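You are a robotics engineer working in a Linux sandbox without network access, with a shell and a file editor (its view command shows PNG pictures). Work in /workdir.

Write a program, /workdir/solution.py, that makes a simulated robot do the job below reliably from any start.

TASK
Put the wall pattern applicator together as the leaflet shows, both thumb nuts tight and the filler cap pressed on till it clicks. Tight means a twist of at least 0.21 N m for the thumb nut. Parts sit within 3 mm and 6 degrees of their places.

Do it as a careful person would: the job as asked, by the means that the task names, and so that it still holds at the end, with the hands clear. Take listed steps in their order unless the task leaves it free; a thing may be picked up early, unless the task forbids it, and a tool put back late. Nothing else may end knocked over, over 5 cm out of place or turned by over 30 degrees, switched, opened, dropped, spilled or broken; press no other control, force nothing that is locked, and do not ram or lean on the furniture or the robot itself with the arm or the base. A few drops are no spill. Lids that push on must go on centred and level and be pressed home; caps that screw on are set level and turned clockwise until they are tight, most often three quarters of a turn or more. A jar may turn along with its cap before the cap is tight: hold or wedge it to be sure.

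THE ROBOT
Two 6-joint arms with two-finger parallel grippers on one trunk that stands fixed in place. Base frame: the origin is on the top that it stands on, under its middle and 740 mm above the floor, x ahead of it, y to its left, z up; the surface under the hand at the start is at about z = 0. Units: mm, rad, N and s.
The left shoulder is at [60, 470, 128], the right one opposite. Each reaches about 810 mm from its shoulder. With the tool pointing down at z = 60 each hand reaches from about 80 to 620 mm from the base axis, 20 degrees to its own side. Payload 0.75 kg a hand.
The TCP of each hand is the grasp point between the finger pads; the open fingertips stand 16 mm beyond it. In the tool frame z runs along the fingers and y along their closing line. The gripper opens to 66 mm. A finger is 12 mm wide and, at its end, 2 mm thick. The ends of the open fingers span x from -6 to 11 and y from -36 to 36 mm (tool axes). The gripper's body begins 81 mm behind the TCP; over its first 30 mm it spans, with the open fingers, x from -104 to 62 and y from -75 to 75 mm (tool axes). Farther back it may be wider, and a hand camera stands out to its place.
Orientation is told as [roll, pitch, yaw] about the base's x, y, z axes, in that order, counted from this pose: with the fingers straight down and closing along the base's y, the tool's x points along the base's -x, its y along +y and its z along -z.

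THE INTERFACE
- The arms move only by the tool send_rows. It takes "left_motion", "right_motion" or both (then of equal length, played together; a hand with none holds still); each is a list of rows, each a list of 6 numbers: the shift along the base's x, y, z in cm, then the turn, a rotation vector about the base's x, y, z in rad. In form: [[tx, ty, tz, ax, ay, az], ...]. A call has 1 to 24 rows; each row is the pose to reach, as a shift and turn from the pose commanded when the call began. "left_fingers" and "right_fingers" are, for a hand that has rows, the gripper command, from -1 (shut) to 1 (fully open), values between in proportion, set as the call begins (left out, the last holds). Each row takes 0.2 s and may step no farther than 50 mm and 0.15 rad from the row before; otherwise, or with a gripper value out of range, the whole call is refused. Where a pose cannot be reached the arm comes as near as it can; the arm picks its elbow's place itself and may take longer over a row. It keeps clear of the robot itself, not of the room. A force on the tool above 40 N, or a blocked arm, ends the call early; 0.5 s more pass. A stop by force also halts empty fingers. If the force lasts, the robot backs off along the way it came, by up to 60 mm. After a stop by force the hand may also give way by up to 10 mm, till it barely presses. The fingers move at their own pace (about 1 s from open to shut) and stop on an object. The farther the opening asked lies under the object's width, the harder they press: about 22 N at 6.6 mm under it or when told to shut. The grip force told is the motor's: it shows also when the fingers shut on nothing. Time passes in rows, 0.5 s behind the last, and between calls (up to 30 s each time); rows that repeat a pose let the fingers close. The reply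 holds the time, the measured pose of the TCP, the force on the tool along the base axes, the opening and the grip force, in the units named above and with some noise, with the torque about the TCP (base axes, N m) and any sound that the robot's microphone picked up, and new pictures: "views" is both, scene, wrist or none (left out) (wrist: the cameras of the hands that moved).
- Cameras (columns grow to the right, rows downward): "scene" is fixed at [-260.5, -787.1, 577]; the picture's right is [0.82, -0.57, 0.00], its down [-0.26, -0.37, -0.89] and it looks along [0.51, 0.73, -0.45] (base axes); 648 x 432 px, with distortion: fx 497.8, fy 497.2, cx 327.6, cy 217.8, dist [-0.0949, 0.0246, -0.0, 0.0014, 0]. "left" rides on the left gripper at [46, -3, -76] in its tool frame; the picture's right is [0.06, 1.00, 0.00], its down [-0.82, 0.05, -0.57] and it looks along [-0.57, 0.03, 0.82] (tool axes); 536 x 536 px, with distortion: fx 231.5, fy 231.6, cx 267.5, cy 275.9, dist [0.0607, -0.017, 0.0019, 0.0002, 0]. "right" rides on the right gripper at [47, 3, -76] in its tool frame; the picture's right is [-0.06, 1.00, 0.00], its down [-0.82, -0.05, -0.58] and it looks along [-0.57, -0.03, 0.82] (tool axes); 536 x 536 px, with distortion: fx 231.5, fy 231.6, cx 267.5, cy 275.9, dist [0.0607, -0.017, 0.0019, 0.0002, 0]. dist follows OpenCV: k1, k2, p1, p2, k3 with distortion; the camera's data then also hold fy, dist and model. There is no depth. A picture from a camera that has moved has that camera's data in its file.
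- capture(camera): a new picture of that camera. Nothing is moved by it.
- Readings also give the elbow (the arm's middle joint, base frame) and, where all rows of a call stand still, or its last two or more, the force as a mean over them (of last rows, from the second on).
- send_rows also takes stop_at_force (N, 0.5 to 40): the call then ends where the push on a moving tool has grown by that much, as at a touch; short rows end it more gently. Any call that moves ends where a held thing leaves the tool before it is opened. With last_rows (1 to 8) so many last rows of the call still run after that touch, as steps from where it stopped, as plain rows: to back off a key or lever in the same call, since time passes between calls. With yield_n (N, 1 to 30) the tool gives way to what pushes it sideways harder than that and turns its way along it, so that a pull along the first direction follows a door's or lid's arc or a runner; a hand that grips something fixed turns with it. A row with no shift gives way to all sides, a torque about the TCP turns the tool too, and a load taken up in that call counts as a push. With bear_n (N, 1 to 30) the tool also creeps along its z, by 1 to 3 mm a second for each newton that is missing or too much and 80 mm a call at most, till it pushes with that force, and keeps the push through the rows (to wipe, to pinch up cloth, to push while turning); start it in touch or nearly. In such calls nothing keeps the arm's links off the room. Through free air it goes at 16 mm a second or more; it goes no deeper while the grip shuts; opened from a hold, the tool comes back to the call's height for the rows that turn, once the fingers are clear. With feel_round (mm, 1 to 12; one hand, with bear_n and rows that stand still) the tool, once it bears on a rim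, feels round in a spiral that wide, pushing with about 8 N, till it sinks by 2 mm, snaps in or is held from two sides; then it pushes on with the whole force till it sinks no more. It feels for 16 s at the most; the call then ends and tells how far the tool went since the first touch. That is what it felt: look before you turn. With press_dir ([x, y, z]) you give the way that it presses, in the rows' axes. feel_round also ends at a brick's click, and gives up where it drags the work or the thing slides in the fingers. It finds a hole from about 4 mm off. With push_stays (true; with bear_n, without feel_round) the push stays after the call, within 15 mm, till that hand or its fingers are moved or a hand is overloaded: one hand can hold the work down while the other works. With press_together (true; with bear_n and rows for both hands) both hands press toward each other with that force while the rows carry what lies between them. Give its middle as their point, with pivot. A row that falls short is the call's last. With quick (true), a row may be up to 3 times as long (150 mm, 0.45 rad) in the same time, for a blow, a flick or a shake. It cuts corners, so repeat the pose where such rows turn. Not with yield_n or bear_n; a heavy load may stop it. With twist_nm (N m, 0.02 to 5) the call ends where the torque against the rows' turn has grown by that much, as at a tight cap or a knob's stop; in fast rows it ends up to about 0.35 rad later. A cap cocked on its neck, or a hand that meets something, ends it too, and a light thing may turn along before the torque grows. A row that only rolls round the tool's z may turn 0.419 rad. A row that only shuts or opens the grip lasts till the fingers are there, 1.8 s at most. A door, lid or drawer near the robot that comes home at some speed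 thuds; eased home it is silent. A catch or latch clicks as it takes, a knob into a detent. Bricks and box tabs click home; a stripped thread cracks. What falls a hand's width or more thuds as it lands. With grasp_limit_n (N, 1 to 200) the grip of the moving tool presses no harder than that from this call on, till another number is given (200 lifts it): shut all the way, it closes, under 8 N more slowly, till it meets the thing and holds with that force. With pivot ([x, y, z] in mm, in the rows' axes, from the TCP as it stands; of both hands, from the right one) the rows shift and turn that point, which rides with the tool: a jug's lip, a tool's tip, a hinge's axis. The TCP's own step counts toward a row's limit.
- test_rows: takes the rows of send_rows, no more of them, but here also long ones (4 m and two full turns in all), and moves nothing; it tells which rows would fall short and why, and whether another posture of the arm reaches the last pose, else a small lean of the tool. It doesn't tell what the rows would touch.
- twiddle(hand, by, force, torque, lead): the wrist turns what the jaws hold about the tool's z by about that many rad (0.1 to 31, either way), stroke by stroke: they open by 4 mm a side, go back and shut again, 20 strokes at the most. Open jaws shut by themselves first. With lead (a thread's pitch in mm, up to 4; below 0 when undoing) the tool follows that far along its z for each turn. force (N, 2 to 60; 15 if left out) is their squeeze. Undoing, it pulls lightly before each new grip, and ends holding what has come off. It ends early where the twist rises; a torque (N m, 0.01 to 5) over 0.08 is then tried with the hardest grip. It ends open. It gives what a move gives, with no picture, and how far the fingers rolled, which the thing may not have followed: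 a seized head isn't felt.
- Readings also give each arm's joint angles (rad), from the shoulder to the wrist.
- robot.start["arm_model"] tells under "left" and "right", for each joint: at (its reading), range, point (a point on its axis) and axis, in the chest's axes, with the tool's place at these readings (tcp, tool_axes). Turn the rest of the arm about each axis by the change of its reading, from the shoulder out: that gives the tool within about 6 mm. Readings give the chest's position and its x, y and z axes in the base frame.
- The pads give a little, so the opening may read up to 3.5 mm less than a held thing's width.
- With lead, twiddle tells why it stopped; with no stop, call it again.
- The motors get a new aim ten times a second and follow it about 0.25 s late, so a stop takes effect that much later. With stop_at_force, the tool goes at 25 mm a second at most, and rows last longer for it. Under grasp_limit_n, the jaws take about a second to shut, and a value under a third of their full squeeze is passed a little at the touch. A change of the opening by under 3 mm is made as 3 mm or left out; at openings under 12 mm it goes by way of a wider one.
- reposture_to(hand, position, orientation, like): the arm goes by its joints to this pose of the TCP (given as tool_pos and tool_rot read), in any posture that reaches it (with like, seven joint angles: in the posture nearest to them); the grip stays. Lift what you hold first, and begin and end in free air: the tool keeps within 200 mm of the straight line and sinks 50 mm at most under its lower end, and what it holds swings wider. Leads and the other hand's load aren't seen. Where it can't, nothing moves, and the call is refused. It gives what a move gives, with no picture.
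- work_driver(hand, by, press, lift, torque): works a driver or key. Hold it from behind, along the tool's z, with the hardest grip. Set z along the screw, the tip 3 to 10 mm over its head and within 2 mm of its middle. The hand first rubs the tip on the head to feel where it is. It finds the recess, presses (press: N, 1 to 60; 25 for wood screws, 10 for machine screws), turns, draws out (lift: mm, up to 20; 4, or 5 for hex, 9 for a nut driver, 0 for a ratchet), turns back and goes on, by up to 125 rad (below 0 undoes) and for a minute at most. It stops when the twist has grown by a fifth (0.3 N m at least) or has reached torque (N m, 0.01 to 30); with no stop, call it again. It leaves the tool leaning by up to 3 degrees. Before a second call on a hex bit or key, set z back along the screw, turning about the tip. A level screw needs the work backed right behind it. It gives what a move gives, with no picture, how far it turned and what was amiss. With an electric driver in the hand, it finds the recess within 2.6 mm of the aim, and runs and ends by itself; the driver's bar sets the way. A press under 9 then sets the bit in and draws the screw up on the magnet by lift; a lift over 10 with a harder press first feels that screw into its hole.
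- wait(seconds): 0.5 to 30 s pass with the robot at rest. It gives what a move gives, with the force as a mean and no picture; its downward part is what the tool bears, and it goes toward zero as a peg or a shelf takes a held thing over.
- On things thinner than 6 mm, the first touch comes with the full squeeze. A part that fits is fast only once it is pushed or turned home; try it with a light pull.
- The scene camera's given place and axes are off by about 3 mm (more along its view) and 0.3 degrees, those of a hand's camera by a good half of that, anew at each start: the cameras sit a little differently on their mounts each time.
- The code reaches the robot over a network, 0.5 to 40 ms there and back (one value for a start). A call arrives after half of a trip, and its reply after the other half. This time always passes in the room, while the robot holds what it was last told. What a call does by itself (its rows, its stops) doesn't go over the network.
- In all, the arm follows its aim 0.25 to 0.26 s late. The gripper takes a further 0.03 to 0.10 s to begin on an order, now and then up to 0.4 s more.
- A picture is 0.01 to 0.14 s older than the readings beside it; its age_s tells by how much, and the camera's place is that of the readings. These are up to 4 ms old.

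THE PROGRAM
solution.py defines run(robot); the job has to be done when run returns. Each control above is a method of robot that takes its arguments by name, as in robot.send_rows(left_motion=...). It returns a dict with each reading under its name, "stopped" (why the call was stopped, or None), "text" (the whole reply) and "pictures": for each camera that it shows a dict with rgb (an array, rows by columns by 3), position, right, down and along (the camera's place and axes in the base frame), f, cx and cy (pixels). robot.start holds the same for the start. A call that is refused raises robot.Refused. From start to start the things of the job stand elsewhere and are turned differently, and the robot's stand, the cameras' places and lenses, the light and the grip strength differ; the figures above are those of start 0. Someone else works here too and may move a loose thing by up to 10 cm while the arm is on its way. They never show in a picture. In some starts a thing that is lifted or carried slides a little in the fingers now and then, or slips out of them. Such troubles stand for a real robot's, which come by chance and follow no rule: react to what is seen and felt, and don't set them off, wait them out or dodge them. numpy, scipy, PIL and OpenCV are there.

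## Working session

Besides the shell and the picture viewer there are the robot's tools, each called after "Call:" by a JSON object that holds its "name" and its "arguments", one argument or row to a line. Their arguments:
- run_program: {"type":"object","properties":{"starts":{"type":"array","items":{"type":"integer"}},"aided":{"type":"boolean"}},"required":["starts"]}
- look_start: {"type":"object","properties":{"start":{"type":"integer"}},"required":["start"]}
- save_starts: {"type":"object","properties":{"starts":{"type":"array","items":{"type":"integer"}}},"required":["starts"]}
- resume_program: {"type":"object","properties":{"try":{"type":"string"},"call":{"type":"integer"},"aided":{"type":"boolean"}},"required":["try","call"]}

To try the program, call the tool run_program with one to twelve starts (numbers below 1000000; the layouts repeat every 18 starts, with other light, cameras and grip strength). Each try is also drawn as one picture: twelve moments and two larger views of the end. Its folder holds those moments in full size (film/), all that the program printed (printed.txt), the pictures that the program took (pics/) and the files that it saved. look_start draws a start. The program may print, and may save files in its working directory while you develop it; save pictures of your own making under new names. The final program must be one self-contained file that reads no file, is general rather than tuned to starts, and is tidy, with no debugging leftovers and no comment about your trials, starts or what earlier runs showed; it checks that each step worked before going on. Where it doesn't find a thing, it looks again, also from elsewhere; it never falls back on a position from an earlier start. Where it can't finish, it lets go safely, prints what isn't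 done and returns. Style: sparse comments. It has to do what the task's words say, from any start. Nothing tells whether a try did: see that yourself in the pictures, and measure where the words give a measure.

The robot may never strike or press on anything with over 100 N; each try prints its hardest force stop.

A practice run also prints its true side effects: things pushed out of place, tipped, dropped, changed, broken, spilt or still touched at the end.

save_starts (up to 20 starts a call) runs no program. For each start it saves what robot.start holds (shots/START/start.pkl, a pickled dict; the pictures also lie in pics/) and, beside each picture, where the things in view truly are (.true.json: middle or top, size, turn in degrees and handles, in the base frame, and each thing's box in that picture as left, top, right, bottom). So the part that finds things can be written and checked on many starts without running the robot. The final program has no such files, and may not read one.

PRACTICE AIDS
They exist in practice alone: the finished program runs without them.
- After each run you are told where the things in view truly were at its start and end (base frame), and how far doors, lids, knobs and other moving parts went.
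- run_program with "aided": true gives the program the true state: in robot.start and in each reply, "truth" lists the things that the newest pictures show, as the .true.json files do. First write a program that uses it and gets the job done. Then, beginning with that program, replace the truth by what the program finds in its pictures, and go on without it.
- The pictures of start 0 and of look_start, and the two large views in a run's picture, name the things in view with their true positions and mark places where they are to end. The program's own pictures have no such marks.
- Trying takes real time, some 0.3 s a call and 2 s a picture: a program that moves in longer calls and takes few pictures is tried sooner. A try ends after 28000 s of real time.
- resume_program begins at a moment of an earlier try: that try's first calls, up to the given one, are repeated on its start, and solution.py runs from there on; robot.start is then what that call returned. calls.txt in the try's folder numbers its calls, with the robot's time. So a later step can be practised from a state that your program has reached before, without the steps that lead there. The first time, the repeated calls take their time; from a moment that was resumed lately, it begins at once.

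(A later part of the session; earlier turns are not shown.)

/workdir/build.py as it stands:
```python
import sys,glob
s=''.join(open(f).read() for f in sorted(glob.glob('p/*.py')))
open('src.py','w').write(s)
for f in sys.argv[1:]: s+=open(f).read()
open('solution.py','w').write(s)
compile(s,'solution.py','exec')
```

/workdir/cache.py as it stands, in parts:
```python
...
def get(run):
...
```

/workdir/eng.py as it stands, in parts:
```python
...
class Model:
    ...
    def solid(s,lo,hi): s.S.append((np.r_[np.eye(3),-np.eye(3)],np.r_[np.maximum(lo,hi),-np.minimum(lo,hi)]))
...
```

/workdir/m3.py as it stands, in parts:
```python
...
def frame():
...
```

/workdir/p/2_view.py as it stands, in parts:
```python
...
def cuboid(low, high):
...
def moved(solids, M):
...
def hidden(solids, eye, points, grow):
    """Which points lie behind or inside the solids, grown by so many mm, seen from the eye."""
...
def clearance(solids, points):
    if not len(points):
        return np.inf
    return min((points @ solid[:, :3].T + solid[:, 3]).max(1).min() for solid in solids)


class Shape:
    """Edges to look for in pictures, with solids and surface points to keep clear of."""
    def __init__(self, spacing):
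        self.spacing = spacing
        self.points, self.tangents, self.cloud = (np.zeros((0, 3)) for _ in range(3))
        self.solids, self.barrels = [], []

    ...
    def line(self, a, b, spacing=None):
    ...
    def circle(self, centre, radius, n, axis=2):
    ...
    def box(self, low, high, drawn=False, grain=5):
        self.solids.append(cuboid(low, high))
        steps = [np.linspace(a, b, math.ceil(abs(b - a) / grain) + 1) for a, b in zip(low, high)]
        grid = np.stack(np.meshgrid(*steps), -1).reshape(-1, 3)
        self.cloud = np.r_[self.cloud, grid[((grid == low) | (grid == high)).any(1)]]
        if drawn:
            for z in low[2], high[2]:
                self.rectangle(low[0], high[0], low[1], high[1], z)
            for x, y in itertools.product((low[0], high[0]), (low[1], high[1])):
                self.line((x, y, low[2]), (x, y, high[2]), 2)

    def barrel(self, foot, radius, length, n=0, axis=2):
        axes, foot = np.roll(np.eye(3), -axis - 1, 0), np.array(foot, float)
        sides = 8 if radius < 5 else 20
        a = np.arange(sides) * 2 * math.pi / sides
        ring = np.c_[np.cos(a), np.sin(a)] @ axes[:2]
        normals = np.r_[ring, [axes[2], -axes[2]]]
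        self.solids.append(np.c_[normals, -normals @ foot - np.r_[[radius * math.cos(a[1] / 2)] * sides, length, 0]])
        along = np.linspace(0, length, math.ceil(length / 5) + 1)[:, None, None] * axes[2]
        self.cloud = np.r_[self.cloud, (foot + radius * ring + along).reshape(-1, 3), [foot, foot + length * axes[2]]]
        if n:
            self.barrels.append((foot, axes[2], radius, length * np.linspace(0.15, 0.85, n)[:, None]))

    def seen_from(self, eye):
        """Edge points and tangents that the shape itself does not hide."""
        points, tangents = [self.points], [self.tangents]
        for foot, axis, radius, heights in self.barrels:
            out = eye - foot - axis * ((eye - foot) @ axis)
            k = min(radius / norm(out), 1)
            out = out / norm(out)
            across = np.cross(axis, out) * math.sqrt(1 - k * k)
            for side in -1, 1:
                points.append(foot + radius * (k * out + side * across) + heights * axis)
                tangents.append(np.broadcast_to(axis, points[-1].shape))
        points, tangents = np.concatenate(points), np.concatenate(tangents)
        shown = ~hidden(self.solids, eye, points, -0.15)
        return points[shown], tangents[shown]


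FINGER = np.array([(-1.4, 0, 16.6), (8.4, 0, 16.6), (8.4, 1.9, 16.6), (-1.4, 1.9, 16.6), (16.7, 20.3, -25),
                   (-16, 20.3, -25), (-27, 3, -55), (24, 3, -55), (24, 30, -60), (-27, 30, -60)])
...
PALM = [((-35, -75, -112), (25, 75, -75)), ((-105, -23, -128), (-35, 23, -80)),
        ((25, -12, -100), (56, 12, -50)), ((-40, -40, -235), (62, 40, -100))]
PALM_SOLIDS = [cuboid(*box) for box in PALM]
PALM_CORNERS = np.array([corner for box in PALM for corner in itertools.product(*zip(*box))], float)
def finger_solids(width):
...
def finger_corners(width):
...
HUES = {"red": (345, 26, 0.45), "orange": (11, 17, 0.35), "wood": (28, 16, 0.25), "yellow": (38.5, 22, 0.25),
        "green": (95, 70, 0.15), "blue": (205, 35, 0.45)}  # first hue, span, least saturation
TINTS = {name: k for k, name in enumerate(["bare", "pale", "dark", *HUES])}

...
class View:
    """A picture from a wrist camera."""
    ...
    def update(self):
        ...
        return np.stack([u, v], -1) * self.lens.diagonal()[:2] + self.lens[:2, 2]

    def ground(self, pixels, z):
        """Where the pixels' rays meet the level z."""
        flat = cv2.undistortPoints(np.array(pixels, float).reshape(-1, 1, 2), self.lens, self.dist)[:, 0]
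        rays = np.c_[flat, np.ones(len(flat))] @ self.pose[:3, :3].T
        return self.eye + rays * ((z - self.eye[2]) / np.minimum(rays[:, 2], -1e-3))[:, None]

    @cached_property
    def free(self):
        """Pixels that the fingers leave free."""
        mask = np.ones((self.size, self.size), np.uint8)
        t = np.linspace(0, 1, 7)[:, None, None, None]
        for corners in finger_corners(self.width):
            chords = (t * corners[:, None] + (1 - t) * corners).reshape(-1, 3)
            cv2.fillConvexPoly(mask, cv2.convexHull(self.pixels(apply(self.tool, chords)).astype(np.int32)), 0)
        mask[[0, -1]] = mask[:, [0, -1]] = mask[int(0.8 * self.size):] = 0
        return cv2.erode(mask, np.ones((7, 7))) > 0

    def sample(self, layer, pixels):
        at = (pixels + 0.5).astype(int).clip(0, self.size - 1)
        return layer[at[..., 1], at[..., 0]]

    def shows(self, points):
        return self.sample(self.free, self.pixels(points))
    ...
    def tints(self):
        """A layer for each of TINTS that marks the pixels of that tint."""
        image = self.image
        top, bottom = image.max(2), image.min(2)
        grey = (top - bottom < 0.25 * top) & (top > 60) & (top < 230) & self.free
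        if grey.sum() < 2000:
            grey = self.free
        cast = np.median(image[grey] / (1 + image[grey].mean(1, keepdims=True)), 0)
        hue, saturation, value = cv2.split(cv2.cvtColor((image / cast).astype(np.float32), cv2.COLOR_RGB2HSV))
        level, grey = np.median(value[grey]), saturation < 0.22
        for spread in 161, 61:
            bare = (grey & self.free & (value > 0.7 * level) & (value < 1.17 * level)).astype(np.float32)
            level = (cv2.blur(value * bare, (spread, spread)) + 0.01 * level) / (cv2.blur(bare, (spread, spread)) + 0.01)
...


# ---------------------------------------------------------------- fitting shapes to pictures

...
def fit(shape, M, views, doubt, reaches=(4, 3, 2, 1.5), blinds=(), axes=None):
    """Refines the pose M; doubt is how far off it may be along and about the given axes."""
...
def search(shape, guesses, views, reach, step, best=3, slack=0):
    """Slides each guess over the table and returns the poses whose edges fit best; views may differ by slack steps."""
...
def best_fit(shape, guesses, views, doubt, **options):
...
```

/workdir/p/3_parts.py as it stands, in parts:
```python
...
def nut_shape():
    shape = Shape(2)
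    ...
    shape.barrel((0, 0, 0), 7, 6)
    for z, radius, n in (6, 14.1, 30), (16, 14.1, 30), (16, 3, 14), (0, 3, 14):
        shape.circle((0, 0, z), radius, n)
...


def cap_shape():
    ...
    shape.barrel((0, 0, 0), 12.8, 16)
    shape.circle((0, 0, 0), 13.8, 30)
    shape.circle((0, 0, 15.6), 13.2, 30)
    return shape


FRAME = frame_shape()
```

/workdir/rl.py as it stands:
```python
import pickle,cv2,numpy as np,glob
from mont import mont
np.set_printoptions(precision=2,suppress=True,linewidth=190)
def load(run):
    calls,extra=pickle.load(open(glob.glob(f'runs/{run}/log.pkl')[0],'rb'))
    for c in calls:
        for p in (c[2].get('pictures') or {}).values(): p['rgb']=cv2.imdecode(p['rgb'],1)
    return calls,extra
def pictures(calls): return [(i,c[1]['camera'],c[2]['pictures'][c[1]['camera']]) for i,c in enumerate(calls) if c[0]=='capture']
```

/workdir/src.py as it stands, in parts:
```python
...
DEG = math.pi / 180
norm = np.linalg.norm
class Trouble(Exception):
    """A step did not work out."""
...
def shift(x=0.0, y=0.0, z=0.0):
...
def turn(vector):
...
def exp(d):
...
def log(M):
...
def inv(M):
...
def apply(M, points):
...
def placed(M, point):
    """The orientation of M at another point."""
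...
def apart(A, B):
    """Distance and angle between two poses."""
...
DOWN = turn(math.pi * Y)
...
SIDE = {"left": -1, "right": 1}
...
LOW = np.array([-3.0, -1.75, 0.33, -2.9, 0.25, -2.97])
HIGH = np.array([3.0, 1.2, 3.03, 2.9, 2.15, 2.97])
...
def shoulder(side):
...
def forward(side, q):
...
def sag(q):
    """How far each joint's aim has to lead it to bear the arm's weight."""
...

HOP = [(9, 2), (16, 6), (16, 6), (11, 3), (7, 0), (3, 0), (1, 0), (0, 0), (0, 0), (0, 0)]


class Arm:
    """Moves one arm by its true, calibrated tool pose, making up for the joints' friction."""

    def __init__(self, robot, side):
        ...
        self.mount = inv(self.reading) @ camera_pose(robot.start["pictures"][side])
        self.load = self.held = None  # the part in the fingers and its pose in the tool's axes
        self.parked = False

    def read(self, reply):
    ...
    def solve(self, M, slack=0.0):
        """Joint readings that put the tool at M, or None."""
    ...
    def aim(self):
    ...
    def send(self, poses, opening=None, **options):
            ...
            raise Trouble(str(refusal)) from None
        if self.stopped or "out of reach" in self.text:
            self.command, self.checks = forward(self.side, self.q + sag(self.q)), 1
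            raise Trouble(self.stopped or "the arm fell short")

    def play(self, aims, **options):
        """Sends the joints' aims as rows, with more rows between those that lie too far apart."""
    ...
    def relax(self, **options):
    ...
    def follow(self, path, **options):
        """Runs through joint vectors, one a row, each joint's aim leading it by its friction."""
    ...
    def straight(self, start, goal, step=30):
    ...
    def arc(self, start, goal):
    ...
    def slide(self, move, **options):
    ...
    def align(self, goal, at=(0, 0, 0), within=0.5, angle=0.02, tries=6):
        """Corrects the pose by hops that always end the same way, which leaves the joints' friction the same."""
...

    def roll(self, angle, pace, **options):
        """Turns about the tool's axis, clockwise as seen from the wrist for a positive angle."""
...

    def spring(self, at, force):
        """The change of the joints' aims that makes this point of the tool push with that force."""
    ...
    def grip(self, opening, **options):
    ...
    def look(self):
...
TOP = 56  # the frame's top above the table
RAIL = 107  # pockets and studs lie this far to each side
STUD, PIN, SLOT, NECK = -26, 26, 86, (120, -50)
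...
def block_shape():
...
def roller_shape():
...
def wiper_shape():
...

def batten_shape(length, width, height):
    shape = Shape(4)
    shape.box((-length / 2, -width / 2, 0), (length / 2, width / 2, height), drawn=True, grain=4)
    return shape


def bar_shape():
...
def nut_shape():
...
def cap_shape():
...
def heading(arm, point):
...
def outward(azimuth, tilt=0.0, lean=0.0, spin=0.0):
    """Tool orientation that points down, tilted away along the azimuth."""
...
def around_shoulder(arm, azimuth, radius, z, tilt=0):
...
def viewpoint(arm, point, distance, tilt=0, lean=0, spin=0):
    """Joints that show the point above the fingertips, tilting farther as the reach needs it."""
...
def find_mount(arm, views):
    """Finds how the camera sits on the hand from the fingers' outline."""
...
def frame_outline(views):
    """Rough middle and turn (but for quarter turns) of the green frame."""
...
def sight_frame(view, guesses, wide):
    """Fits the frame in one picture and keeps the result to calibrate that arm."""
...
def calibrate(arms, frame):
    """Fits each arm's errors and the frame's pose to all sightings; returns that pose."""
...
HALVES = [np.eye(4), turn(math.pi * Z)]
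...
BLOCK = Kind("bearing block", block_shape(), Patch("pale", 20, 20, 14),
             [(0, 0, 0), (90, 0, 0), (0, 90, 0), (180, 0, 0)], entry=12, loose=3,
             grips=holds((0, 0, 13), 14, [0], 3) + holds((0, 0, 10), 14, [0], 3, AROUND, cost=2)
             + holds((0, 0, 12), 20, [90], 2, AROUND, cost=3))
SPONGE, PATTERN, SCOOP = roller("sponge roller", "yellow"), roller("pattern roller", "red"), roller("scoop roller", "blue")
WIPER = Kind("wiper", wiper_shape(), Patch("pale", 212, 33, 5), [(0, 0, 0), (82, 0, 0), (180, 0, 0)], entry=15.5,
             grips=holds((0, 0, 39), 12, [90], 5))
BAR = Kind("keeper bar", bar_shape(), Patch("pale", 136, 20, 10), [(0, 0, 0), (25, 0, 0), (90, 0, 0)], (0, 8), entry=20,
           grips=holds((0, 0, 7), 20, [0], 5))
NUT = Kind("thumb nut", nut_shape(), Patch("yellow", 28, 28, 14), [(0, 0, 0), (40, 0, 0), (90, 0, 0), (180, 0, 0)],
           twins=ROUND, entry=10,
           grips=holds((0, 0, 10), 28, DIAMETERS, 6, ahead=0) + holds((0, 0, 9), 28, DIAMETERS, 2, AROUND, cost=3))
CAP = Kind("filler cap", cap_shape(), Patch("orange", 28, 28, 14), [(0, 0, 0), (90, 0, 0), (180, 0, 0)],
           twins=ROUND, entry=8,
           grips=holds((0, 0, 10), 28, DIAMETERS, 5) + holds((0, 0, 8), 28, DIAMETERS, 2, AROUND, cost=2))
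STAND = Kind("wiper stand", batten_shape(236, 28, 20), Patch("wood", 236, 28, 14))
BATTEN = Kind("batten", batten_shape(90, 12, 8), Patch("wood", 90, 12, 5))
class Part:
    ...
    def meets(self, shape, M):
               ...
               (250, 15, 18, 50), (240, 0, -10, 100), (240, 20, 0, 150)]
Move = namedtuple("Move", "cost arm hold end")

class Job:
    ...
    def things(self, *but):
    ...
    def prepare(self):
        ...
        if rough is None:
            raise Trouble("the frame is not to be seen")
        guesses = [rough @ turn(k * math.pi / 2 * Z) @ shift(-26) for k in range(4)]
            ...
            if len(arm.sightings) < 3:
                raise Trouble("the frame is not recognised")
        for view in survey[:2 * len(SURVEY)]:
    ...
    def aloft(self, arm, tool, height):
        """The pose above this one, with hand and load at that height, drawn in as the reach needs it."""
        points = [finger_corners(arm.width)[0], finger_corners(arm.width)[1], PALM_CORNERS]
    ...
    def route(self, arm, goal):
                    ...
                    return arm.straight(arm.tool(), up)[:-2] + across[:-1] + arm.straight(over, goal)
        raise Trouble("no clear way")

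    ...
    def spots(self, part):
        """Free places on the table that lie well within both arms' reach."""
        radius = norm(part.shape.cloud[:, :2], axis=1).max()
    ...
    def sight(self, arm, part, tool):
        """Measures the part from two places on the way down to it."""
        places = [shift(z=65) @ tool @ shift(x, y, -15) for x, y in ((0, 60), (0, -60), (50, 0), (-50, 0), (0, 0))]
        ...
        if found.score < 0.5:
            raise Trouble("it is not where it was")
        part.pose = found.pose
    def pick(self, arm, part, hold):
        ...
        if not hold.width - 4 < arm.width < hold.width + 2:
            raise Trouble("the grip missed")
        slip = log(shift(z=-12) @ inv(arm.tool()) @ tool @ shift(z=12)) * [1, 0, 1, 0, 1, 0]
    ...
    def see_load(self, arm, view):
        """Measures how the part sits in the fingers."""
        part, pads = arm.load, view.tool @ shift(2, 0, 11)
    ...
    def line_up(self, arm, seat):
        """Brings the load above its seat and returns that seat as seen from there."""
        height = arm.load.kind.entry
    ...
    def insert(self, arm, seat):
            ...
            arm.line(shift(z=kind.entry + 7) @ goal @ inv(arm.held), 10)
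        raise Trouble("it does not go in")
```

View /workdir/v/a.png

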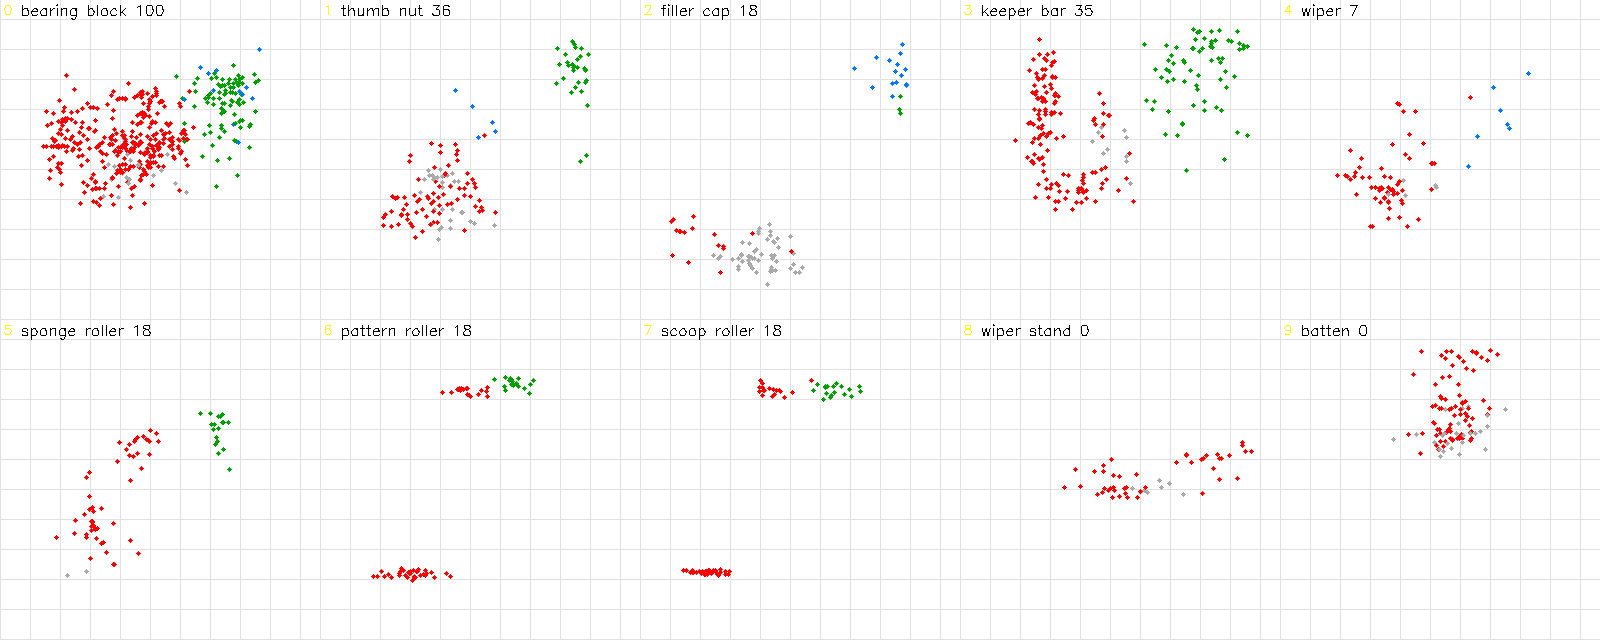

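```bash
cd /workdir && python3 - <<'E'
s=open('p/2_view.py').read()
a=s.index('        image = self.image\n        top, bottom');b=s.index('# ---------------------------------------------------------------- fitting')
s=s[:a]+'''        top, bottom = self.image.max(2), self.image.min(2)
        bare = (top - bottom < 0.25 * top) & (top > 60) & (top < 230) & self.free
        table = np.median(self.image[bare if bare.sum() > 2000 else self.free], 0) + 1
        for spread in (161, 161), (61, 61):
            ratio = self.image / table
            top, bottom = ratio.max(2), ratio.min(2)
            bare = ((top - bottom < 0.12 * top) & (top > 0.7) & (top < 1.17) & self.free).astype(np.float32)[..., None]
            table = (cv2.blur(self.image * bare, spread) + 0.01 * table) / (cv2.blur(bare, spread)[..., None] + 0.01)
        hue, saturation, value = cv2.split(cv2.cvtColor((self.image / table).astype(np.float32), cv2.COLOR_RGB2HSV))
        grey = (saturation < 0.22) & (value > 0.55)
        pale = grey & (value + 2.5 * saturation * (abs(hue - 50) < 25) > 1.17)
        hues = [(saturation > least) & (value > 0.3) & ((hue - low) % 360 < span) for low, span, least in HUES.values()]
        return np.dstack([grey & ~pale, pale, *hues])


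'''+s[b:]
s=s.replace('["bare", "pale", "dark", *HUES]','["bare", "pale", *HUES]')
open('p/2_view.py','w').write(s)
s=open('p/3_parts.py').read()
s=s.replace('''    shape.circle((0, 0, 0), 13.8, 30)
    shape.circle((0, 0, 15.6), 13.2, 30)
''','''    for z, radius in (0, 10.3), (0, 13.8), (15.6, 13.2):
        shape.circle((0, 0, z), radius, 30)
''')
s=s.replace("(16, 3, 14), (0, 3, 14):","(16, 3, 14), (0, 3, 14), (0, 7, 20):")
open('p/3_parts.py','w').write(s)
E
cat > p/6_find.py <<'E'


# ---------------------------------------------------------------- finding things

CELL = 3


class Overview:
    """The tints that some views show, as seen from straight above."""

    def __init__(self, views, centre=(350, 0), reach=(420, 640)):
        self.views, self.levels = views, {}
        spans = (np.arange(c - r, c + r, CELL) for c, r in zip(centre, reach))
        self.cells = np.stack(np.meshgrid(*spans, indexing="ij"), -1)

    def layer(self, tint, z):
        if z not in self.levels:
            grid = np.dstack([self.cells, np.full(self.cells.shape[:2], z)])
            total, weights = 0, 1e-9
            for view in self.views:
                pixels = view.pixels(grid)
                tints = view.sample(view.tints, pixels)
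                weight = view.sample(view.free, pixels) * (300 / norm(grid - view.eye, axis=-1)) ** 4
                weight *= 1 - 0.9 * tints[..., TINTS["green"]]
                total, weights = total + tints * weight[..., None], weights + weight
            self.levels[z] = (total / weights[..., None]).astype(np.float32)
        return self.levels[z][..., TINTS[tint]]

    def covered(self, things, z):
        """The cells where the things reach above the level z."""
        mask = np.zeros(self.cells.shape[:2], np.uint8)
        for shape, M in things:
            for corners in shape.bulks:
                corners = apply(M, corners)
                if corners[:, 2].max() > z:
                    cells = np.round((corners[:, :2] - self.cells[0, 0]) / CELL).astype(np.int32)
                    cv2.fillConvexPoly(mask, cv2.convexHull(cells[:, ::-1].copy()), 1)
        return mask > 0

    def peaks(self, patch, lift, count, things):
        """Poses where the tint stands out in the patch's outline, off the things, with how well it does."""
        z = patch.level + lift
        layer, bare = self.layer(patch.tint, z), self.layer("bare", z)
        span = np.arange(-(patch.length // 2 // CELL) - 4, patch.length // 2 // CELL + 5) * CELL
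        x, y = np.meshgrid(span, span, indexing="ij")
        yaws = np.arange(0, 180, 3) * DEG if patch.length > patch.width else [0]
        merits = []
        for a in yaws:
            along, across = x * math.cos(a) + y * math.sin(a), y * math.cos(a) - x * math.sin(a)
            out = np.maximum(abs(along) - patch.length / 2, abs(across) - patch.width / 2)
            out = out if len(yaws) > 1 else np.hypot(x, y) - patch.width / 2
            inner, ring = out < -1, (out > 3) & (out < 10)
            merits.append(cv2.filter2D(layer, -1, inner / inner.sum() - ring / ring.sum())
                          * cv2.filter2D(0.5 + 0.5 * bare, -1, ring / ring.sum()))
        merit, yaw = np.max(merits, 0) * ~self.covered(things, lift + 9), np.argmax(merits, 0)
        tops = np.argwhere((merit >= cv2.dilate(merit, np.ones((9, 9)))) & (merit > 0.05))
        tops = sorted(map(tuple, tops), key=lambda top: -merit[top])[:count]
        return [(merit[top], shift(*self.cells[top], lift) @ turn(yaws[yaw[top]] * Z)) for top in tops]


def evidence(found):
    """How strongly a fit speaks for its pose; parts mostly stand upright."""
    return (found.score - 0.4) * math.sqrt(found.count) * (1.15 if found.pose[2, 2] > 0.95 else 1)


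def recognise(kind, guesses, views, blinds):
    """The guess that fits best in the nearest views, and how well; the views need not quite agree."""
    middle = apply(guesses[0], kind.middle)
    outline = apply(guesses[0], kind.shape.cloud[::7])

    def worth(view):
        return (view.shows(outline) & ~hidden(blinds, view.eye, outline, 0)).mean() ** 3 / norm(view.eye - middle)

    views = [view for view in sorted(views, key=worth)[-3:] if worth(view) > 1e-4]
    if not views:
        return 0, guesses[0]
    upright = [M for M in guesses if M[2, 2] > 0.95]
    trials = [[fit(kind.shape, search(kind.shape, [M], [view], 3, 1)[0], [view], [2, 2, 0.3, 0.01, 0.01, 0.08],
                   (2, 1.5), blinds, shift(*apply(M, kind.middle))) for view in views]
              for some in (upright, [M for M in guesses if M[2, 2] <= 0.95])
              for M in search(kind.shape, some, views, 9, 1.5, 2, slack=2)]
    fits = max(trials, key=lambda fits: sum(map(evidence, fits)))
    return np.mean([found.score * found.count / (found.count + 5) for found in fits]), fits[-1].pose


def find(kind, count, overview, things, blinds, lifts=None):
    """Up to so many things of that kind that the overview shows apart from the known things, likeliest first."""
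    candidates = []
    for lift in lifts or kind.lifts:
        for merit, M in overview.peaks(kind.patch, lift, 3 * count + 3, things):
            score, pose = recognise(kind, [M @ stance for stance in kind.stances], overview.views, blinds)
            candidates.append((score + 0.25 * merit, Part(kind, pose)))
    found = []
    for merit, part in sorted(candidates, key=lambda pair: -pair[0]):
        part.merit = merit
        if not any(part.meets(other.shape, other.pose) for other in found):
            found.append(part)
    return found
E
python3 - <<'E'
s=open('p/2_view.py').read()
s=s.replace("self.solids, self.barrels = [], []","self.solids, self.bulks, self.barrels = [], [], []")
s=s.replace("""        self.solids.append(cuboid(low, high))
""","""        self.solids.append(cuboid(low, high))
        self.bulks.append(np.array(list(itertools.product(*zip(low, high))), float))
""")
s=s.replace("""        self.cloud = np.r_[self.cloud, (foot + radius""","""        self.bulks.append((foot + radius * ring + along[[0, -1]]).reshape(-1, 3))
        self.cloud = np.r_[self.cloud, (foot + radius""")
open('p/2_view.py','w').write(s)
E
python3 build.py
cat > t1.py <<'E'
from cache import *
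import sys
run=sys.argv[1];job,V,T=get(run);t0=time.time()
F=[t for t in T if t['name']=='applicator frame'][0];off=job.frame[:3,3]*[1,1,0]-(np.array(F['centre'])*[1,1,0]-[72,0,0])
O=Overview(V);bl=moved(FRAME.solids,job.frame);txt=run[-3:]
for kind,n in ((SPONGE,1),(PATTERN,1),(SCOOP,1),(STAND,1),(WIPER,1),(BAR,2),(BATTEN,2),(CAP,1),(NUT,2),(BLOCK,6)):
    P=find(kind,n,O,job.things(),bl);txt+=' |'+kind.name.split()[-1][:4]
    for k,p in enumerate(P[:n+1]):
        tr=[t for t in T if KINDS.get(t['name']) is kind];d=[(norm(np.array(t['centre'])+off-p.middle),abs((math.degrees(math.atan2(p.pose[1,0],p.pose[0,0]))-t['yaw'])%180-90)) for t in tr]
        d=min(d) if d else (0,0)
        if k==n: txt+='/'
        bad=(d[0]>7 or (d[1]>12 and kind.twins is HALVES) or (p.pose[2,2]<.9 and kind is not WIPER))and k<n
        if k>=n-1 or bad: txt+=' %d'%(100*p.merit)
        if bad: txt+='!(%d,%d,%.1f @%d,%d)'%(*d,p.pose[2,2],*p.middle[:2])
        if k<n and kind in(STAND,BATTEN): txt+='(%d,%d)'%tuple(apply(inv(job.frame),p.middle)[:2])
    job.parts+=[p for p in P[:n] if p.merit>.5]
print(txt,'%ds'%(time.time()-t0))
E
(ls runs | grep -E '^02[23]_' | xargs -P2 -n1 env OMP_NUM_THREADS=1 python3 t1.py) 2>&1 | tail -18
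```

```text
100 |roll 86/ 47 |roll 74 |roll 81 |stan 91(144,-290)/ 67 |wipe 43!(157,15,0.1 @400,-352)/ 43 |bar 102/ 99 |batt(43,-375) 75(26,-577)/ 72 |cap 102/ 25 |nut 99/ 65 |bloc 83/ 70 26s
101 |roll 78/ 48 |roll 74 |roll 83/ 36 |stan 94(145,-290)/ 58 |wipe 52!(495,89,0.1 @584,-622)/ 48 |bar 92/ 88 |batt(-54,-375) 75(59,-753)/ 70 |cap 94/ 54 |nut 103/ 56 |bloc 88/ 77 26s
102 |roll 85/ 42 |roll 82 |roll 78/ 34 |stan 85(145,-289)/ 66 |wipe 47!(202,80,-1.0 @263,-232)/ 44 |bar 89/ 87 |batt(44,-373) 76(28,-650)/ 76 |cap 91/ 59 |nut 93/ 65 |bloc 75/ 73 25s
103 |roll 82/ 38 |roll 76 |roll 74/ 25 |stan 101(142,-292)/ 62 |wipe 74/ 49 |bar 102/ 95 |batt(41,-376) 70(35,-653)/ 66 |cap 94/ 32 |nut 96/ 50 |bloc 78/ 64 25s
104 |roll 85/ 47 |roll 74 |roll 74/ 33 |stan 87(143,-291)/ 61 |wipe 46!(166,0,0.1 @365,-345)/ 41 |bar 104/ 100 |batt(43,-376) 75(24,-578)/ 72 |cap 85/ 49 |nut 101/ 52 |bloc 84/ 66 25s
105 |roll 83/ 44 |roll 72 |roll 86/ 32 |stan 90(145,-290)/ 63 |wipe 37!(546,2,0.1 @-70,-303)/ 37 |bar 106/ 97 |batt(42,-376) 78(24,-579)/ 78 |cap 99/ 40 |nut 100/ 57 |bloc 84/ 72 25s
106 |roll 84/ 44 |roll 75 |roll 73/ 38 |stan 96(144,-290)/ 58 |wipe 93!(7,0,0.1 @231,-301)/ 43 |bar 100/ 84 |batt(-33,-832) 70(126,-753)/ 69 |cap 99/ 53 |nut 101/ 52 |bloc 83/ 69 26s
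107 |roll 84/ 51 |roll 81 |roll 75 |stan 96(145,-289)/ 76 |wipe 47!(909,89,0.1 @469,595)/ 43 |bar 106!(7,1,1.0 @272,-365)/ 105 |batt(44,-375) 84(28,-581)/ 74 |cap 96/ 40 |nut 98/ 64 |bloc 89/ 69 26s
108 |roll 82/ 48 |roll 74 |roll 74 |stan 82(142,-290)/ 65 |wipe 54!(177,15,0.1 @292,-154)/ 48 |bar 92/ 89 |batt(-55,-374) 75(42,-376)/ 67 |cap 102/ 30 |nut 98/ 59 |bloc 73/ 68 26s
109 |roll 86/ 44 |roll 72/ 22 |roll 74 |stan 100(144,-290)/ 66 |wipe 87/ 59 |bar 109/ 101 |batt(43,-375) 88(-55,-376)/ 69 |cap 98/ 22 |nut 104/ 47 |bloc 86/ 61 26s
110 |roll 81/ 53 |roll 80/ 27 |roll 83 |stan 84(146,-288)/ 60 |wipe 79!(815,2,0.1 @-78,294)/ 51 |bar 108/ 86 |batt(-53,-374) 85(45,-374)/ 73 |cap 85/ 44 |nut 95/ 61 |bloc 90/ 64 27s
111 |roll 85/ 37 |roll 72 |roll 77 |stan 106(146,-287)/ 62 |wipe 101/ 47 |bar 102/ 97 |batt(27,-624) 74(27,-662)/ 71 |cap 104/ 39 |nut 104/ 48 |bloc 87/ 71 26s
112 |roll 83/ 50 |roll 75 |roll 78 |stan 92(144,-290)/ 66 |wipe 52!(387,1,0.1 @386,-590)/ 48 |bar 112/ 106 |batt(-54,-374) 69(25,-663)/ 68 |cap 99/ 41 |nut 102/ 60 |bloc 90/ 71 26s
113 |roll 82/ 50 |roll 74 |roll 81/ 28 |stan 90(142,-291)/ 59 |wipe 44!(427,2,1.0 @406,-634)/ 38 |bar 91!(8,0,1.0 @102,-195)/ 54 |batt(-55,-375) 77(42,-375)/ 75 |cap 92/ 21 |nut 104/ 51 |bloc 86/ 71 26s
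114 |roll 80/ 53 |roll 78/ 37 |roll 79/ 32 |stan 107(144,-290)/ 53 |wipe 89/ 66 |bar 109/ 98 |batt(44,-375) 76(-54,-374)/ 70 |cap 87/ 59 |nut 104/ 61 |bloc 87/ 65 27s
115 |roll 83/ 38 |roll 69 |roll 74/ 31 |stan 105(145,-288)/ 68 |wipe 82/ 59 |bar 108/ 91 |batt(-53,-375) 78(44,-755)/ 76 |cap 96/ 44 |nut 95/ 56 |bloc 85/ 68 27s
116 |roll 84/ 41 |roll 77 |roll 76/ 25 |stan 95(143,-292)/ 63 |wipe 90/ 39 |bar 98!(9,0,1.0 @131,-86)/ 89 |batt(-54,-376) 66(42,-376)/ 66 |cap 97/ 60 |nut 96/ 60 |bloc 82/ 66 25s
117 |roll 82/ 39 |roll 77 |roll 85 |stan 105(145,-289)/ 52 |wipe 94/ 49 |bar 103/ 98 |batt(46,-373) 88(-54,-374)/ 77 |cap 99/ 24 |nut 103/ 60 |bloc 84/ 68 25s
```

```bash
cd /workdir
cut -c1-190 runs/021_start0/log.txt | grep -v tight | head -40
```

```text
0 plan thumb nut True right 0.00 0.00 [286.16 -29.85  80.  ]
6 pick thumb nut score 0.89/132 [-0.47  0.74  0.17  0.    0.    0.  ]
11 gripped 26.90 21.20 [-0.16  0.31  0.08 -0.01  0.   -0.01]
13 slide? thumb nut score 0.75/44 [ 0.1  -0.02 -0.62  0.    0.61  0.  ]
13 load thumb nut score 0.77/44 [-0.18 -0.03 -0.1   0.    0.2   0.  ]
13 frame  score 0.92/113 [ 1.46  0.34 -1.27 -0.02 -0.16  0.09]
17 aligned [ 0.26 -0.09  1.89] [-0.45 -0.11  0.15]
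18 entered [-0.25  0.39  8.79 -0.55 -0.12  0.26] [ 0.7  2.1 -0.1]
19 down [-0.14 -0.41 10.69] [0.3 2.6 0.1] 26.90 q5 0.08 twist 0.01 [-5.  1.  4.  3.  3. -7.] [ 0.01 -0.01] ['t: 909.1']
20 down [-0.39 -0.27  8.87] [ 0.5  2.  -0.4] 26.50 q5 0.07 twist -0.04 [-5.  4.  5.  1.  2. -4.] [ 0.01 -0.02] ['t: 910.4']
21 turn [0.04 0.74 8.34] [ 1.6  5.6 -3.5] 26.50 q5 2.69 twist 0.06 [-6.  3.  4.  1.  8. 10.] [0.02 0.01] ['t: 912.3']
26 turn [0.15 1.59 9.05] [-0.1  0.   0.3] 26.90 q5 2.69 twist 0.02 [-2.  1.  1.  4.  2.  8.] [0.03 0.01] ['t: 921.6']
30 turn [0.04 0.67 9.3 ] [ 0.5 -0.7  0.1] 27.20 q5 2.69 twist 0.07 [-2. -2.  6.  5. -8.  5.] [0.02 0.  ] ['t: 930.0']
34 turn [0.12 1.25 8.96] [0.7 2.3 0.3] 26.50 q5 2.69 twist 0.06 [-2. -0.  2.  3. -1.  5.] [0.02 0.01] ['t: 938.8']
38 turn [ 0.28 -0.85  8.9 ] [-1.8 -2.7  0.1] 26.50 q5 2.69 twist 0.07 [ 0.  2. -1.  3. -5.  7.] [0.02 0.01] ['t: 947.4']
42 turn [ 0.14 -0.24  9.71] [ 0.  -0.5 -0.3] 26.90 q5 2.69 twist 0.09 [-1.  1.  2.  5. -7.  6.] [0.02 0.  ] ['t: 956.1']
46 turn [0.56 2.13 9.93] [ 0.8  0.5 -0.6] 27.20 q5 2.69 twist 0.04 [-2.  1.  4.  4.  1. 10.] [0.03 0.01] ['t: 964.6']
50 turn STOP stopped in row 11 (right hand): the torque grew by the amount asked; the commanded pose is now the measured one [ 1.26  1.27 10.36] [-0.9  0.1  0.1] 26.90 q5 0.89 twist -0.08 [ 
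51 truth ('thumb nut', [289.0, -27.0, 88.0], 32.0, 0)
54 back [-0.33  4.73 17.62] [ 0.7  1.8 -1. ] 39.40 q5 0.39 twist -0.03 [  0.   8.  11. -15.  -4.   8.] [ 0.04 -0.02] ['t: 975.3']
55 regrip [-1.08  4.4  18.31] [-1.  -0.7 -0.9] 0.00 q5 0.38 twist -0.03 [  0.   9.  12. -17.  -8.  12.] [ 0.04 -0.02] ['t: 976.6']
68 truth ('thumb nut', [288.0, -27.0, 88.0], 32.0, 0)
71 back [-1.11  7.88 25.68] [-1.2 -0.4 -1.6] 40.10 q5 0.04 twist 0.01 [  1.   5.  10. -21.  -9.  17.] [ 0.06 -0.04] ['t: 993.0']
72 regrip [-0.57  7.49 26.06] [-0.4 -0.8 -1.2] 0.00 q5 0.03 twist -0.04 [  3.   5.  10. -23. -10.  22.] [ 0.06 -0.03] ['t: 994.1']
85 truth ('thumb nut', [288.0, -27.0, 88.0], 32.0, 0)
89 truth ('thumb nut', [288.0, -27.0, 88.0], 32.0, 0)
89 plan filler cap True right 3.12 1.00 [432.4   26.54  56.  ]
93 pick filler cap score 0.62/110 [-0.64 -0.93 -1.78  0.    0.    0.  ]
100 gripped 27.20 22.00 [ 0.09  0.63 -0.54 -0.   -0.    0.  ]
102 slide? filler cap score 0.84/37 [ 0.79 -0.02 -2.13 -0.01  3.69  0.  ]
102 load filler cap score 0.84/37 [ 0.79 -0.02 -2.13 -0.01  3.69  0.  ]
102 frame  score 0.88/69 [ 1.09 -0.47 -0.6  -0.02  0.01  0.03]
107 aligned [ 0.07 -0.21  0.13] [0.4  0.3  0.69]
108 entered [ 0.   -0.01  7.74  0.54  0.17  0.76] [1.4 4.9 0.9]
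109 down [ 5.93  0.11 13.69] [0.6 3.7 2.1] 27.20 q5 1.27 twist 0.04 [ -5.  -5.  16. -10.  -8.   8.] [ 0.01 -0.59] ['t: 1049.4']
110 down [ 5.86  0.2  13.6 ] [-0.9  2.   1.8] 27.20 q5 1.27 twist 0.03 [ -6.   1.  14. -10.  -7.   8.] [ 0.02 -0.59] ['t: 1050.8']
114 truth ('filler cap', [434.0, 29.0, 66.0], -84.0, 0)
122 truth ('filler cap', [435.0, 30.0, 66.0], -84.0, 0)
123 touch [ 0.89 -0.03 18.92] [0.4 0.6 7. ] 0.00 q5 0.02 twist -0.02 [-2.  9. 13.  3. -2. -3.] [ 0.17 -0.34] ['t: 1073.5']
124 press 8 [-0.22 -1.1  18.84] [-0.6 -1.8  7.7] 0.00 q5 0.02 twist 0.02 [-3. 23. 13.  4.  6. -4.] [ 0.17 -0.33] ['t: 1074.6']
```

```bash
cd /workdir && python3 - <<'E'
s=open('p/1_arm.py').read()
s=s.replace('''        self.load = self.held = None  # the part in the fingers and its pose in the tool's axes
''','''        self.load = self.hold = self.held = None  # the part in the fingers, how it was taken, its pose in the tool's axes
''')
s=s.replace('''        if self.stopped or "out of reach" in self.text:
            self.command, self.checks = forward(self.side, self.q + sag(self.q)), 1
            raise Trouble(self.stopped or "the arm fell short")
''','''        short = self.stopped or "out of reach" in self.text
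        if short or "bear_n" in options:
            self.command, self.checks = forward(self.side, self.q + sag(self.q)), 1
        if self.load:
            self.load.pose = self.tool() @ self.held
            if self.width < self.hold.width - 5 or "left the tool" in str(self.stopped):
                self.load.known, self.load = False, None
                raise Trouble("it slipped out of the fingers")
        if short:
            raise Trouble(self.stopped or "the arm fell short")
''')
s=s.replace('''    def roll(self''','''    def withdraw(self, distance, way=None, **options):
        way = way_out(self.tool()) if way is None else way
        self.line(shift(*distance * way) @ self.tool(), 12, **options)

    def roll(self''')
s=s.replace('''class Arm:''','''def way_out(tool):
    """The most upward direction that runs along the pads."""
    way = Z - tool[2, 1] * tool[:3, 1] - 0.01 * tool[:3, 2]
    return way / norm(way)


class Arm:''').replace('''(0, 0), (0, 0), (0, 0)]


def way''','''(0, 0), (0, 0), (0, 0)]


def way''')
open('p/1_arm.py','w').write(s)

s=open('p/2_view.py').read()
s=s.replace('''    if not len(points):
        return np.inf
    return min((points @ solid[:, :3].T + solid[:, 3]).max(1).min() for solid in solids)''','''    return min(((points @ solid[:, :3].T + solid[:, 3]).max(1).min(initial=np.inf) for solid in solids), default=np.inf)''')
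s=s.replace('''    def seen_from(self''','''    @cached_property
    def middle(self):
        return (self.cloud.min(0) + self.cloud.max(0)) / 2

    @cached_property
    def radius(self):
        return norm(self.cloud - self.middle, axis=1).max()

    def seen_from(self''')
open('p/2_view.py','w').write(s)
E
cat > p/5_plan.py <<'E'


# ---------------------------------------------------------------- parts and ways to hold them

Hold = namedtuple("Hold", "pose width cost")
Patch = namedtuple("Patch", "tint length width level")
HALVES = [np.eye(4), turn(math.pi * Z)]
ROUND = [turn(a * DEG * Z) for a in range(0, 360, 30)]
UPRIGHT, AROUND, DIAMETERS = range(-50, 51, 10), range(-180, 180, 10), range(0, 180, 15)


def holds(centre, width, spins, reach, tilts=UPRIGHT, leans=(0,), ahead=2.0, cost=0.0):
    """Tool poses in a part's axes; the fingertips pass the centre by reach."""
    return [Hold(shift(*centre) @ turn(lean * DEG * Y) @ turn((spin + flip) * DEG * Z) @ DOWN @ turn(tilt * DEG * Y)
                 @ shift(-ahead, 0, reach - 16.6), width, cost)
            for lean in leans for spin in spins for flip in (0, 180) for tilt in tilts]


class Kind:
    """A sort of thing: how it looks from above, how it can lie, how it is held to go in and otherwise."""

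    def __init__(self, name, shape, patch, turns=((0, 0, 0),), lifts=(0,), twins=HALVES, grips=(), others=(),
                 entry=0, loose=1):
        self.name, self.shape, self.patch, self.lifts, self.twins = name, shape, patch, lifts, twins
        self.grips, self.holds = list(grips), [*grips, *others]
        self.entry, self.loose = entry, loose  # it enters its seat so far and is let go so far above it
        self.long = patch.length > patch.width
        extent = np.ptp(shape.cloud, axis=0)
        self.lengthwise = turn((extent[1] > 2 * extent[0]) * math.pi / 2 * Z)
        self.rests = [self.settled(turn(np.multiply(angles, DEG)) @ self.lengthwise) for angles in turns]
        self.steady = [rest for rest, angles in zip(self.rests, turns) if sum(angles) % 90 == 0]

    def settled(self, M):
        """The pose of this orientation that rests on the table at the origin."""
        return shift(*-apply(M, self.shape.middle)[:2], -apply(M, self.shape.cloud)[:, 2].min()) @ M

    @cached_property
    def stances(self):
        """The poses to try at a patch of its tint."""
        poses = []
        for rest, yaw in itertools.product(self.rests, (-2, 0, 2, 178, 180, 182) if self.long else range(0, 360, 10)):
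            M = turn(yaw * DEG * Z) @ rest
            if all(apart(M @ twin, other)[1] > 0.01 for twin in self.twins for other in poses):
                poses.append(M)
        return poses


def roller(name, tint):
    return Kind(name, roller_shape(), Patch(tint, 149, 48, 35), lifts=(15, 0), entry=14, loose=0,
                grips=holds((0, 0, 0), 50, [90], 3, leans=range(-30, 31, 10)))


BLOCK = Kind("bearing block", block_shape(), Patch("pale", 20, 20, 14),
             [(0, 0, 0), (90, 0, 0), (0, 90, 0), (180, 0, 0)], entry=12, loose=3, grips=holds((0, 0, 13), 14, [0], 3),
             others=holds((0, 0, 10), 14, [0], 3, AROUND, cost=1) + holds((0, 0, 12), 20, [90], 2, AROUND, cost=1.5))
SPONGE, PATTERN, SCOOP = map(roller, ("sponge roller", "pattern roller", "scoop roller"), ("yellow", "red", "blue"))
WIPER = Kind("wiper", wiper_shape(), Patch("pale", 212, 33, 5), [(0, 0, 0), (82, 0, 0), (180, 0, 0)], entry=15.5,
             grips=[hold for y in (0, -25, 25) for hold in holds((0, y, 39), 12, [90], 5, cost=abs(y) / 40)],
             others=[hold for y in (-35, 35) for hold in holds((1.5, y, 22.5), 45.5, [90], 0, [0], [-82], cost=1)
                     + holds((0, y, 16), 3, [90], 3, [180], cost=1)])
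BAR = Kind("keeper bar", bar_shape(), Patch("pale", 136, 20, 10), [(0, 0, 0), (25, 0, 0), (90, 0, 0)], (0, 8), entry=20,
           grips=holds((0, 0, 7), 20, [0], 5) + holds((0, 0, 7), 20, [0], 2, cost=1.5))
NUT = Kind("thumb nut", nut_shape(), Patch("yellow", 28, 28, 14), [(0, 0, 0), (40, 0, 0), (90, 0, 0), (180, 0, 0)],
           twins=ROUND, entry=10, grips=holds((0, 0, 10), 28, DIAMETERS, 6, [0], ahead=0),
           others=holds((0, 0, 10), 28, DIAMETERS, 5) + holds((0, 0, 9), 28, DIAMETERS, 2, AROUND, cost=1.5))
CAP = Kind("filler cap", cap_shape(), Patch("orange", 28, 28, 14), [(0, 0, 0), (90, 0, 0), (180, 0, 0)],
           twins=ROUND, entry=8, loose=2, grips=holds((0, 0, 10), 28, DIAMETERS, 5),
           others=holds((0, 0, 8), 28, DIAMETERS, 2, AROUND, cost=1.5))
STAND = Kind("wiper stand", stand_shape(), Patch("wood", 236, 28, 14))


class Part:
    def __init__(self, kind, pose=None):
        self.kind, self.shape, self.pose = kind, kind.shape, pose
        self.known, self.seated = pose is not None, False

    @property
    def middle(self):
        return apply(self.pose, self.shape.middle)

    def meets(self, other):
        points = apply(inv(other.pose) @ self.pose, np.r_[self.shape.cloud, [self.shape.middle]])
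        return norm(self.middle - other.middle) < 14 or clearance(other.shape.solids, points) < -4.5


def surroundings():
    """The leaflet that leans beyond the frame's handle, and the jig, in the frame's axes."""
    shape = Shape(1)
    for k in range(9):
        shape.box((215 + 22 * k, 22, 0), (237 + 22 * k, 458, 30 * k + 35), grain=20)
    shape.box((-100, -130, 0), (152, 130, 24), grain=8)
    return shape


def trunk():
    shape = Shape(1)
    shape.barrel((0, 0, 0), 52, 40)
    shape.barrel((0, 0, 0), 28, 400)
    return shape


def hand():
    shape = Shape(1)
    for box in *PALM, ((-16, -45, -25), (17, 45, 17)), ((-27, -55, -75), (25, 55, -25)):
        shape.box(*box, grain=12)
    return shape


SURROUNDINGS, TRUNK, OTHER_HAND = surroundings(), trunk(), hand()
FINGER_POINTS = np.array([FINGER[a] + t * (FINGER[b] - FINGER[a]) for t in np.linspace(0, 1, 9)
                          for a, b in ((0, 1), (2, 3), (2, 4), (3, 5), (0, 6), (1, 7))])


def room(tool, opening, things):
    """The hand's least distance from the table and from the things."""
    fingers = FINGER_POINTS + opening / 2 * Y
    points = apply(tool, np.r_[fingers, fingers * [1, -1, 1]])
    least = min(points[:, 2].min(), apply(tool, PALM_CORNERS)[:, 2].min())
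    solids, wrist = finger_solids(opening) + PALM_SOLIDS, apply(tool, -100 * Z)
    for shape, M in things:
        if norm(apply(M, shape.middle) - wrist) < shape.radius + 175:
            cloud = apply(inv(tool) @ M, shape.cloud)
            cloud = cloud[(np.abs(cloud[:, :2]) < 125).all(1) & (cloud[:, 2] < 36)]
            if len(cloud):
                least = min(least, clearance(solids, cloud), clearance(shape.solids, apply(inv(M), points)))
    return least


def passable(tool, opening, things, least):
    return all(room(shift(*distance * way_out(tool)) @ tool, opening, things) > least for distance in (0, 12, 30))


def strain(arm, tool):
    """How awkward it is for the arm to work at this pose; None where it cannot."""
    low = arm.solve(tool, -0.04)
    if low is None or arm.solve(shift(z=30) @ tool, -0.02) is None:
        return None
    margin = np.minimum(low - LOW, HIGH - low)
    return ((0.12 / (margin + 0.05)).clip(0.25).sum() - 1.5 + (low[5] / 2.5) ** 2 + max(0, 1.0 - low[2]) * 2
            + 3.5 * (1 + tool[2, 2]))
E
python3 - <<'E'
s=open('/workdir/p/3_parts.py').read()
s=s.replace('''def batten_shape(length, width, height):
    shape = Shape(4)
    shape.box((-length / 2, -width / 2, 0), (length / 2, width / 2, height), drawn=True, grain=4)''','''def stand_shape():
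    shape = Shape(4)
    shape.box((-118, -14, 0), (118, 14, 20), drawn=True)''')
open('/workdir/p/3_parts.py','w').write(s)
s=open('/workdir/p/6_find.py').read()
s=s.replace('kind.middle','kind.shape.middle').replace("centre=(350, 0), reach=(420, 640)","centre=(360, 0), reach=(390, 640)")
s=s.replace("    def covered(self, things, z):","    def covered(self, things, z, margin=0):").replace("        return mask > 0\n","        return cv2.dilate(mask, np.ones((2 * margin + 1,) * 2)) > 0\n")
s=s.replace('''

def evidence(''','''
    def clutter(self, things):
        """Whatever else stands on the table, as clouds of points."""
        clouds, known = [], self.covered(things, 0, 3)
        for z, top in (5, 8), (14, 18), (35, 38), (50, 60):
            mask = ((self.layer("bare", z) < 0.25) & ~known).astype(np.uint8)
            mask = cv2.morphologyEx(mask, cv2.MORPH_OPEN, np.ones((3, 3)))
            inside = cv2.erode(mask, np.ones((3, 3)))
            inside[::4, ::4] = 0
            clouds += [(*cell, top) for cell in self.cells[mask > inside]]
        clouds, shapes = np.array(clouds, float).reshape(-1, 3), []
        for tile in np.unique(clouds[:, :2] // 150, axis=0):
            shapes.append(Shape(1))
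            shapes[-1].cloud = clouds[(clouds[:, :2] // 150 == tile).all(1)]
        return shapes


def evidence(''')
s=s.replace("search(kind.shape, some, views, 9, 1.5, 2, slack=2)","search(kind.shape, some, views, 15 if kind.long else 9, 1.5, 2, slack=2)")
s=s[:s.index('def find(')]+'''def candidates(kind, count, overview, lifts, things, blinds):
    """Poses in which the overview may show things of that kind, each with its merit."""
    found = []
    for lift in lifts:
        for merit, M in overview.peaks(kind.patch, lift, 3 * count + 3, things):
            score, pose = recognise(kind, [M @ stance for stance in kind.stances], overview.views, blinds)
            found.append((score + 0.25 * merit - 0.05 * (lift not in kind.lifts), pose))
    return found


def measure(part, views, blinds):
    """The part's pose from close by, whichever way it lies."""
    kind, shape, middle = part.kind, part.shape, part.middle
    x, y, _ = (part.pose @ inv(kind.lengthwise))[:3, 0]
    foot = shift(*middle[:2], apply(part.pose, shape.cloud)[:, 2].min()) @ turn(math.atan2(y, x) * Z)
    swings = (-0.03, 0, 0.03) if kind.long else (-0.12, 0, 0.12)
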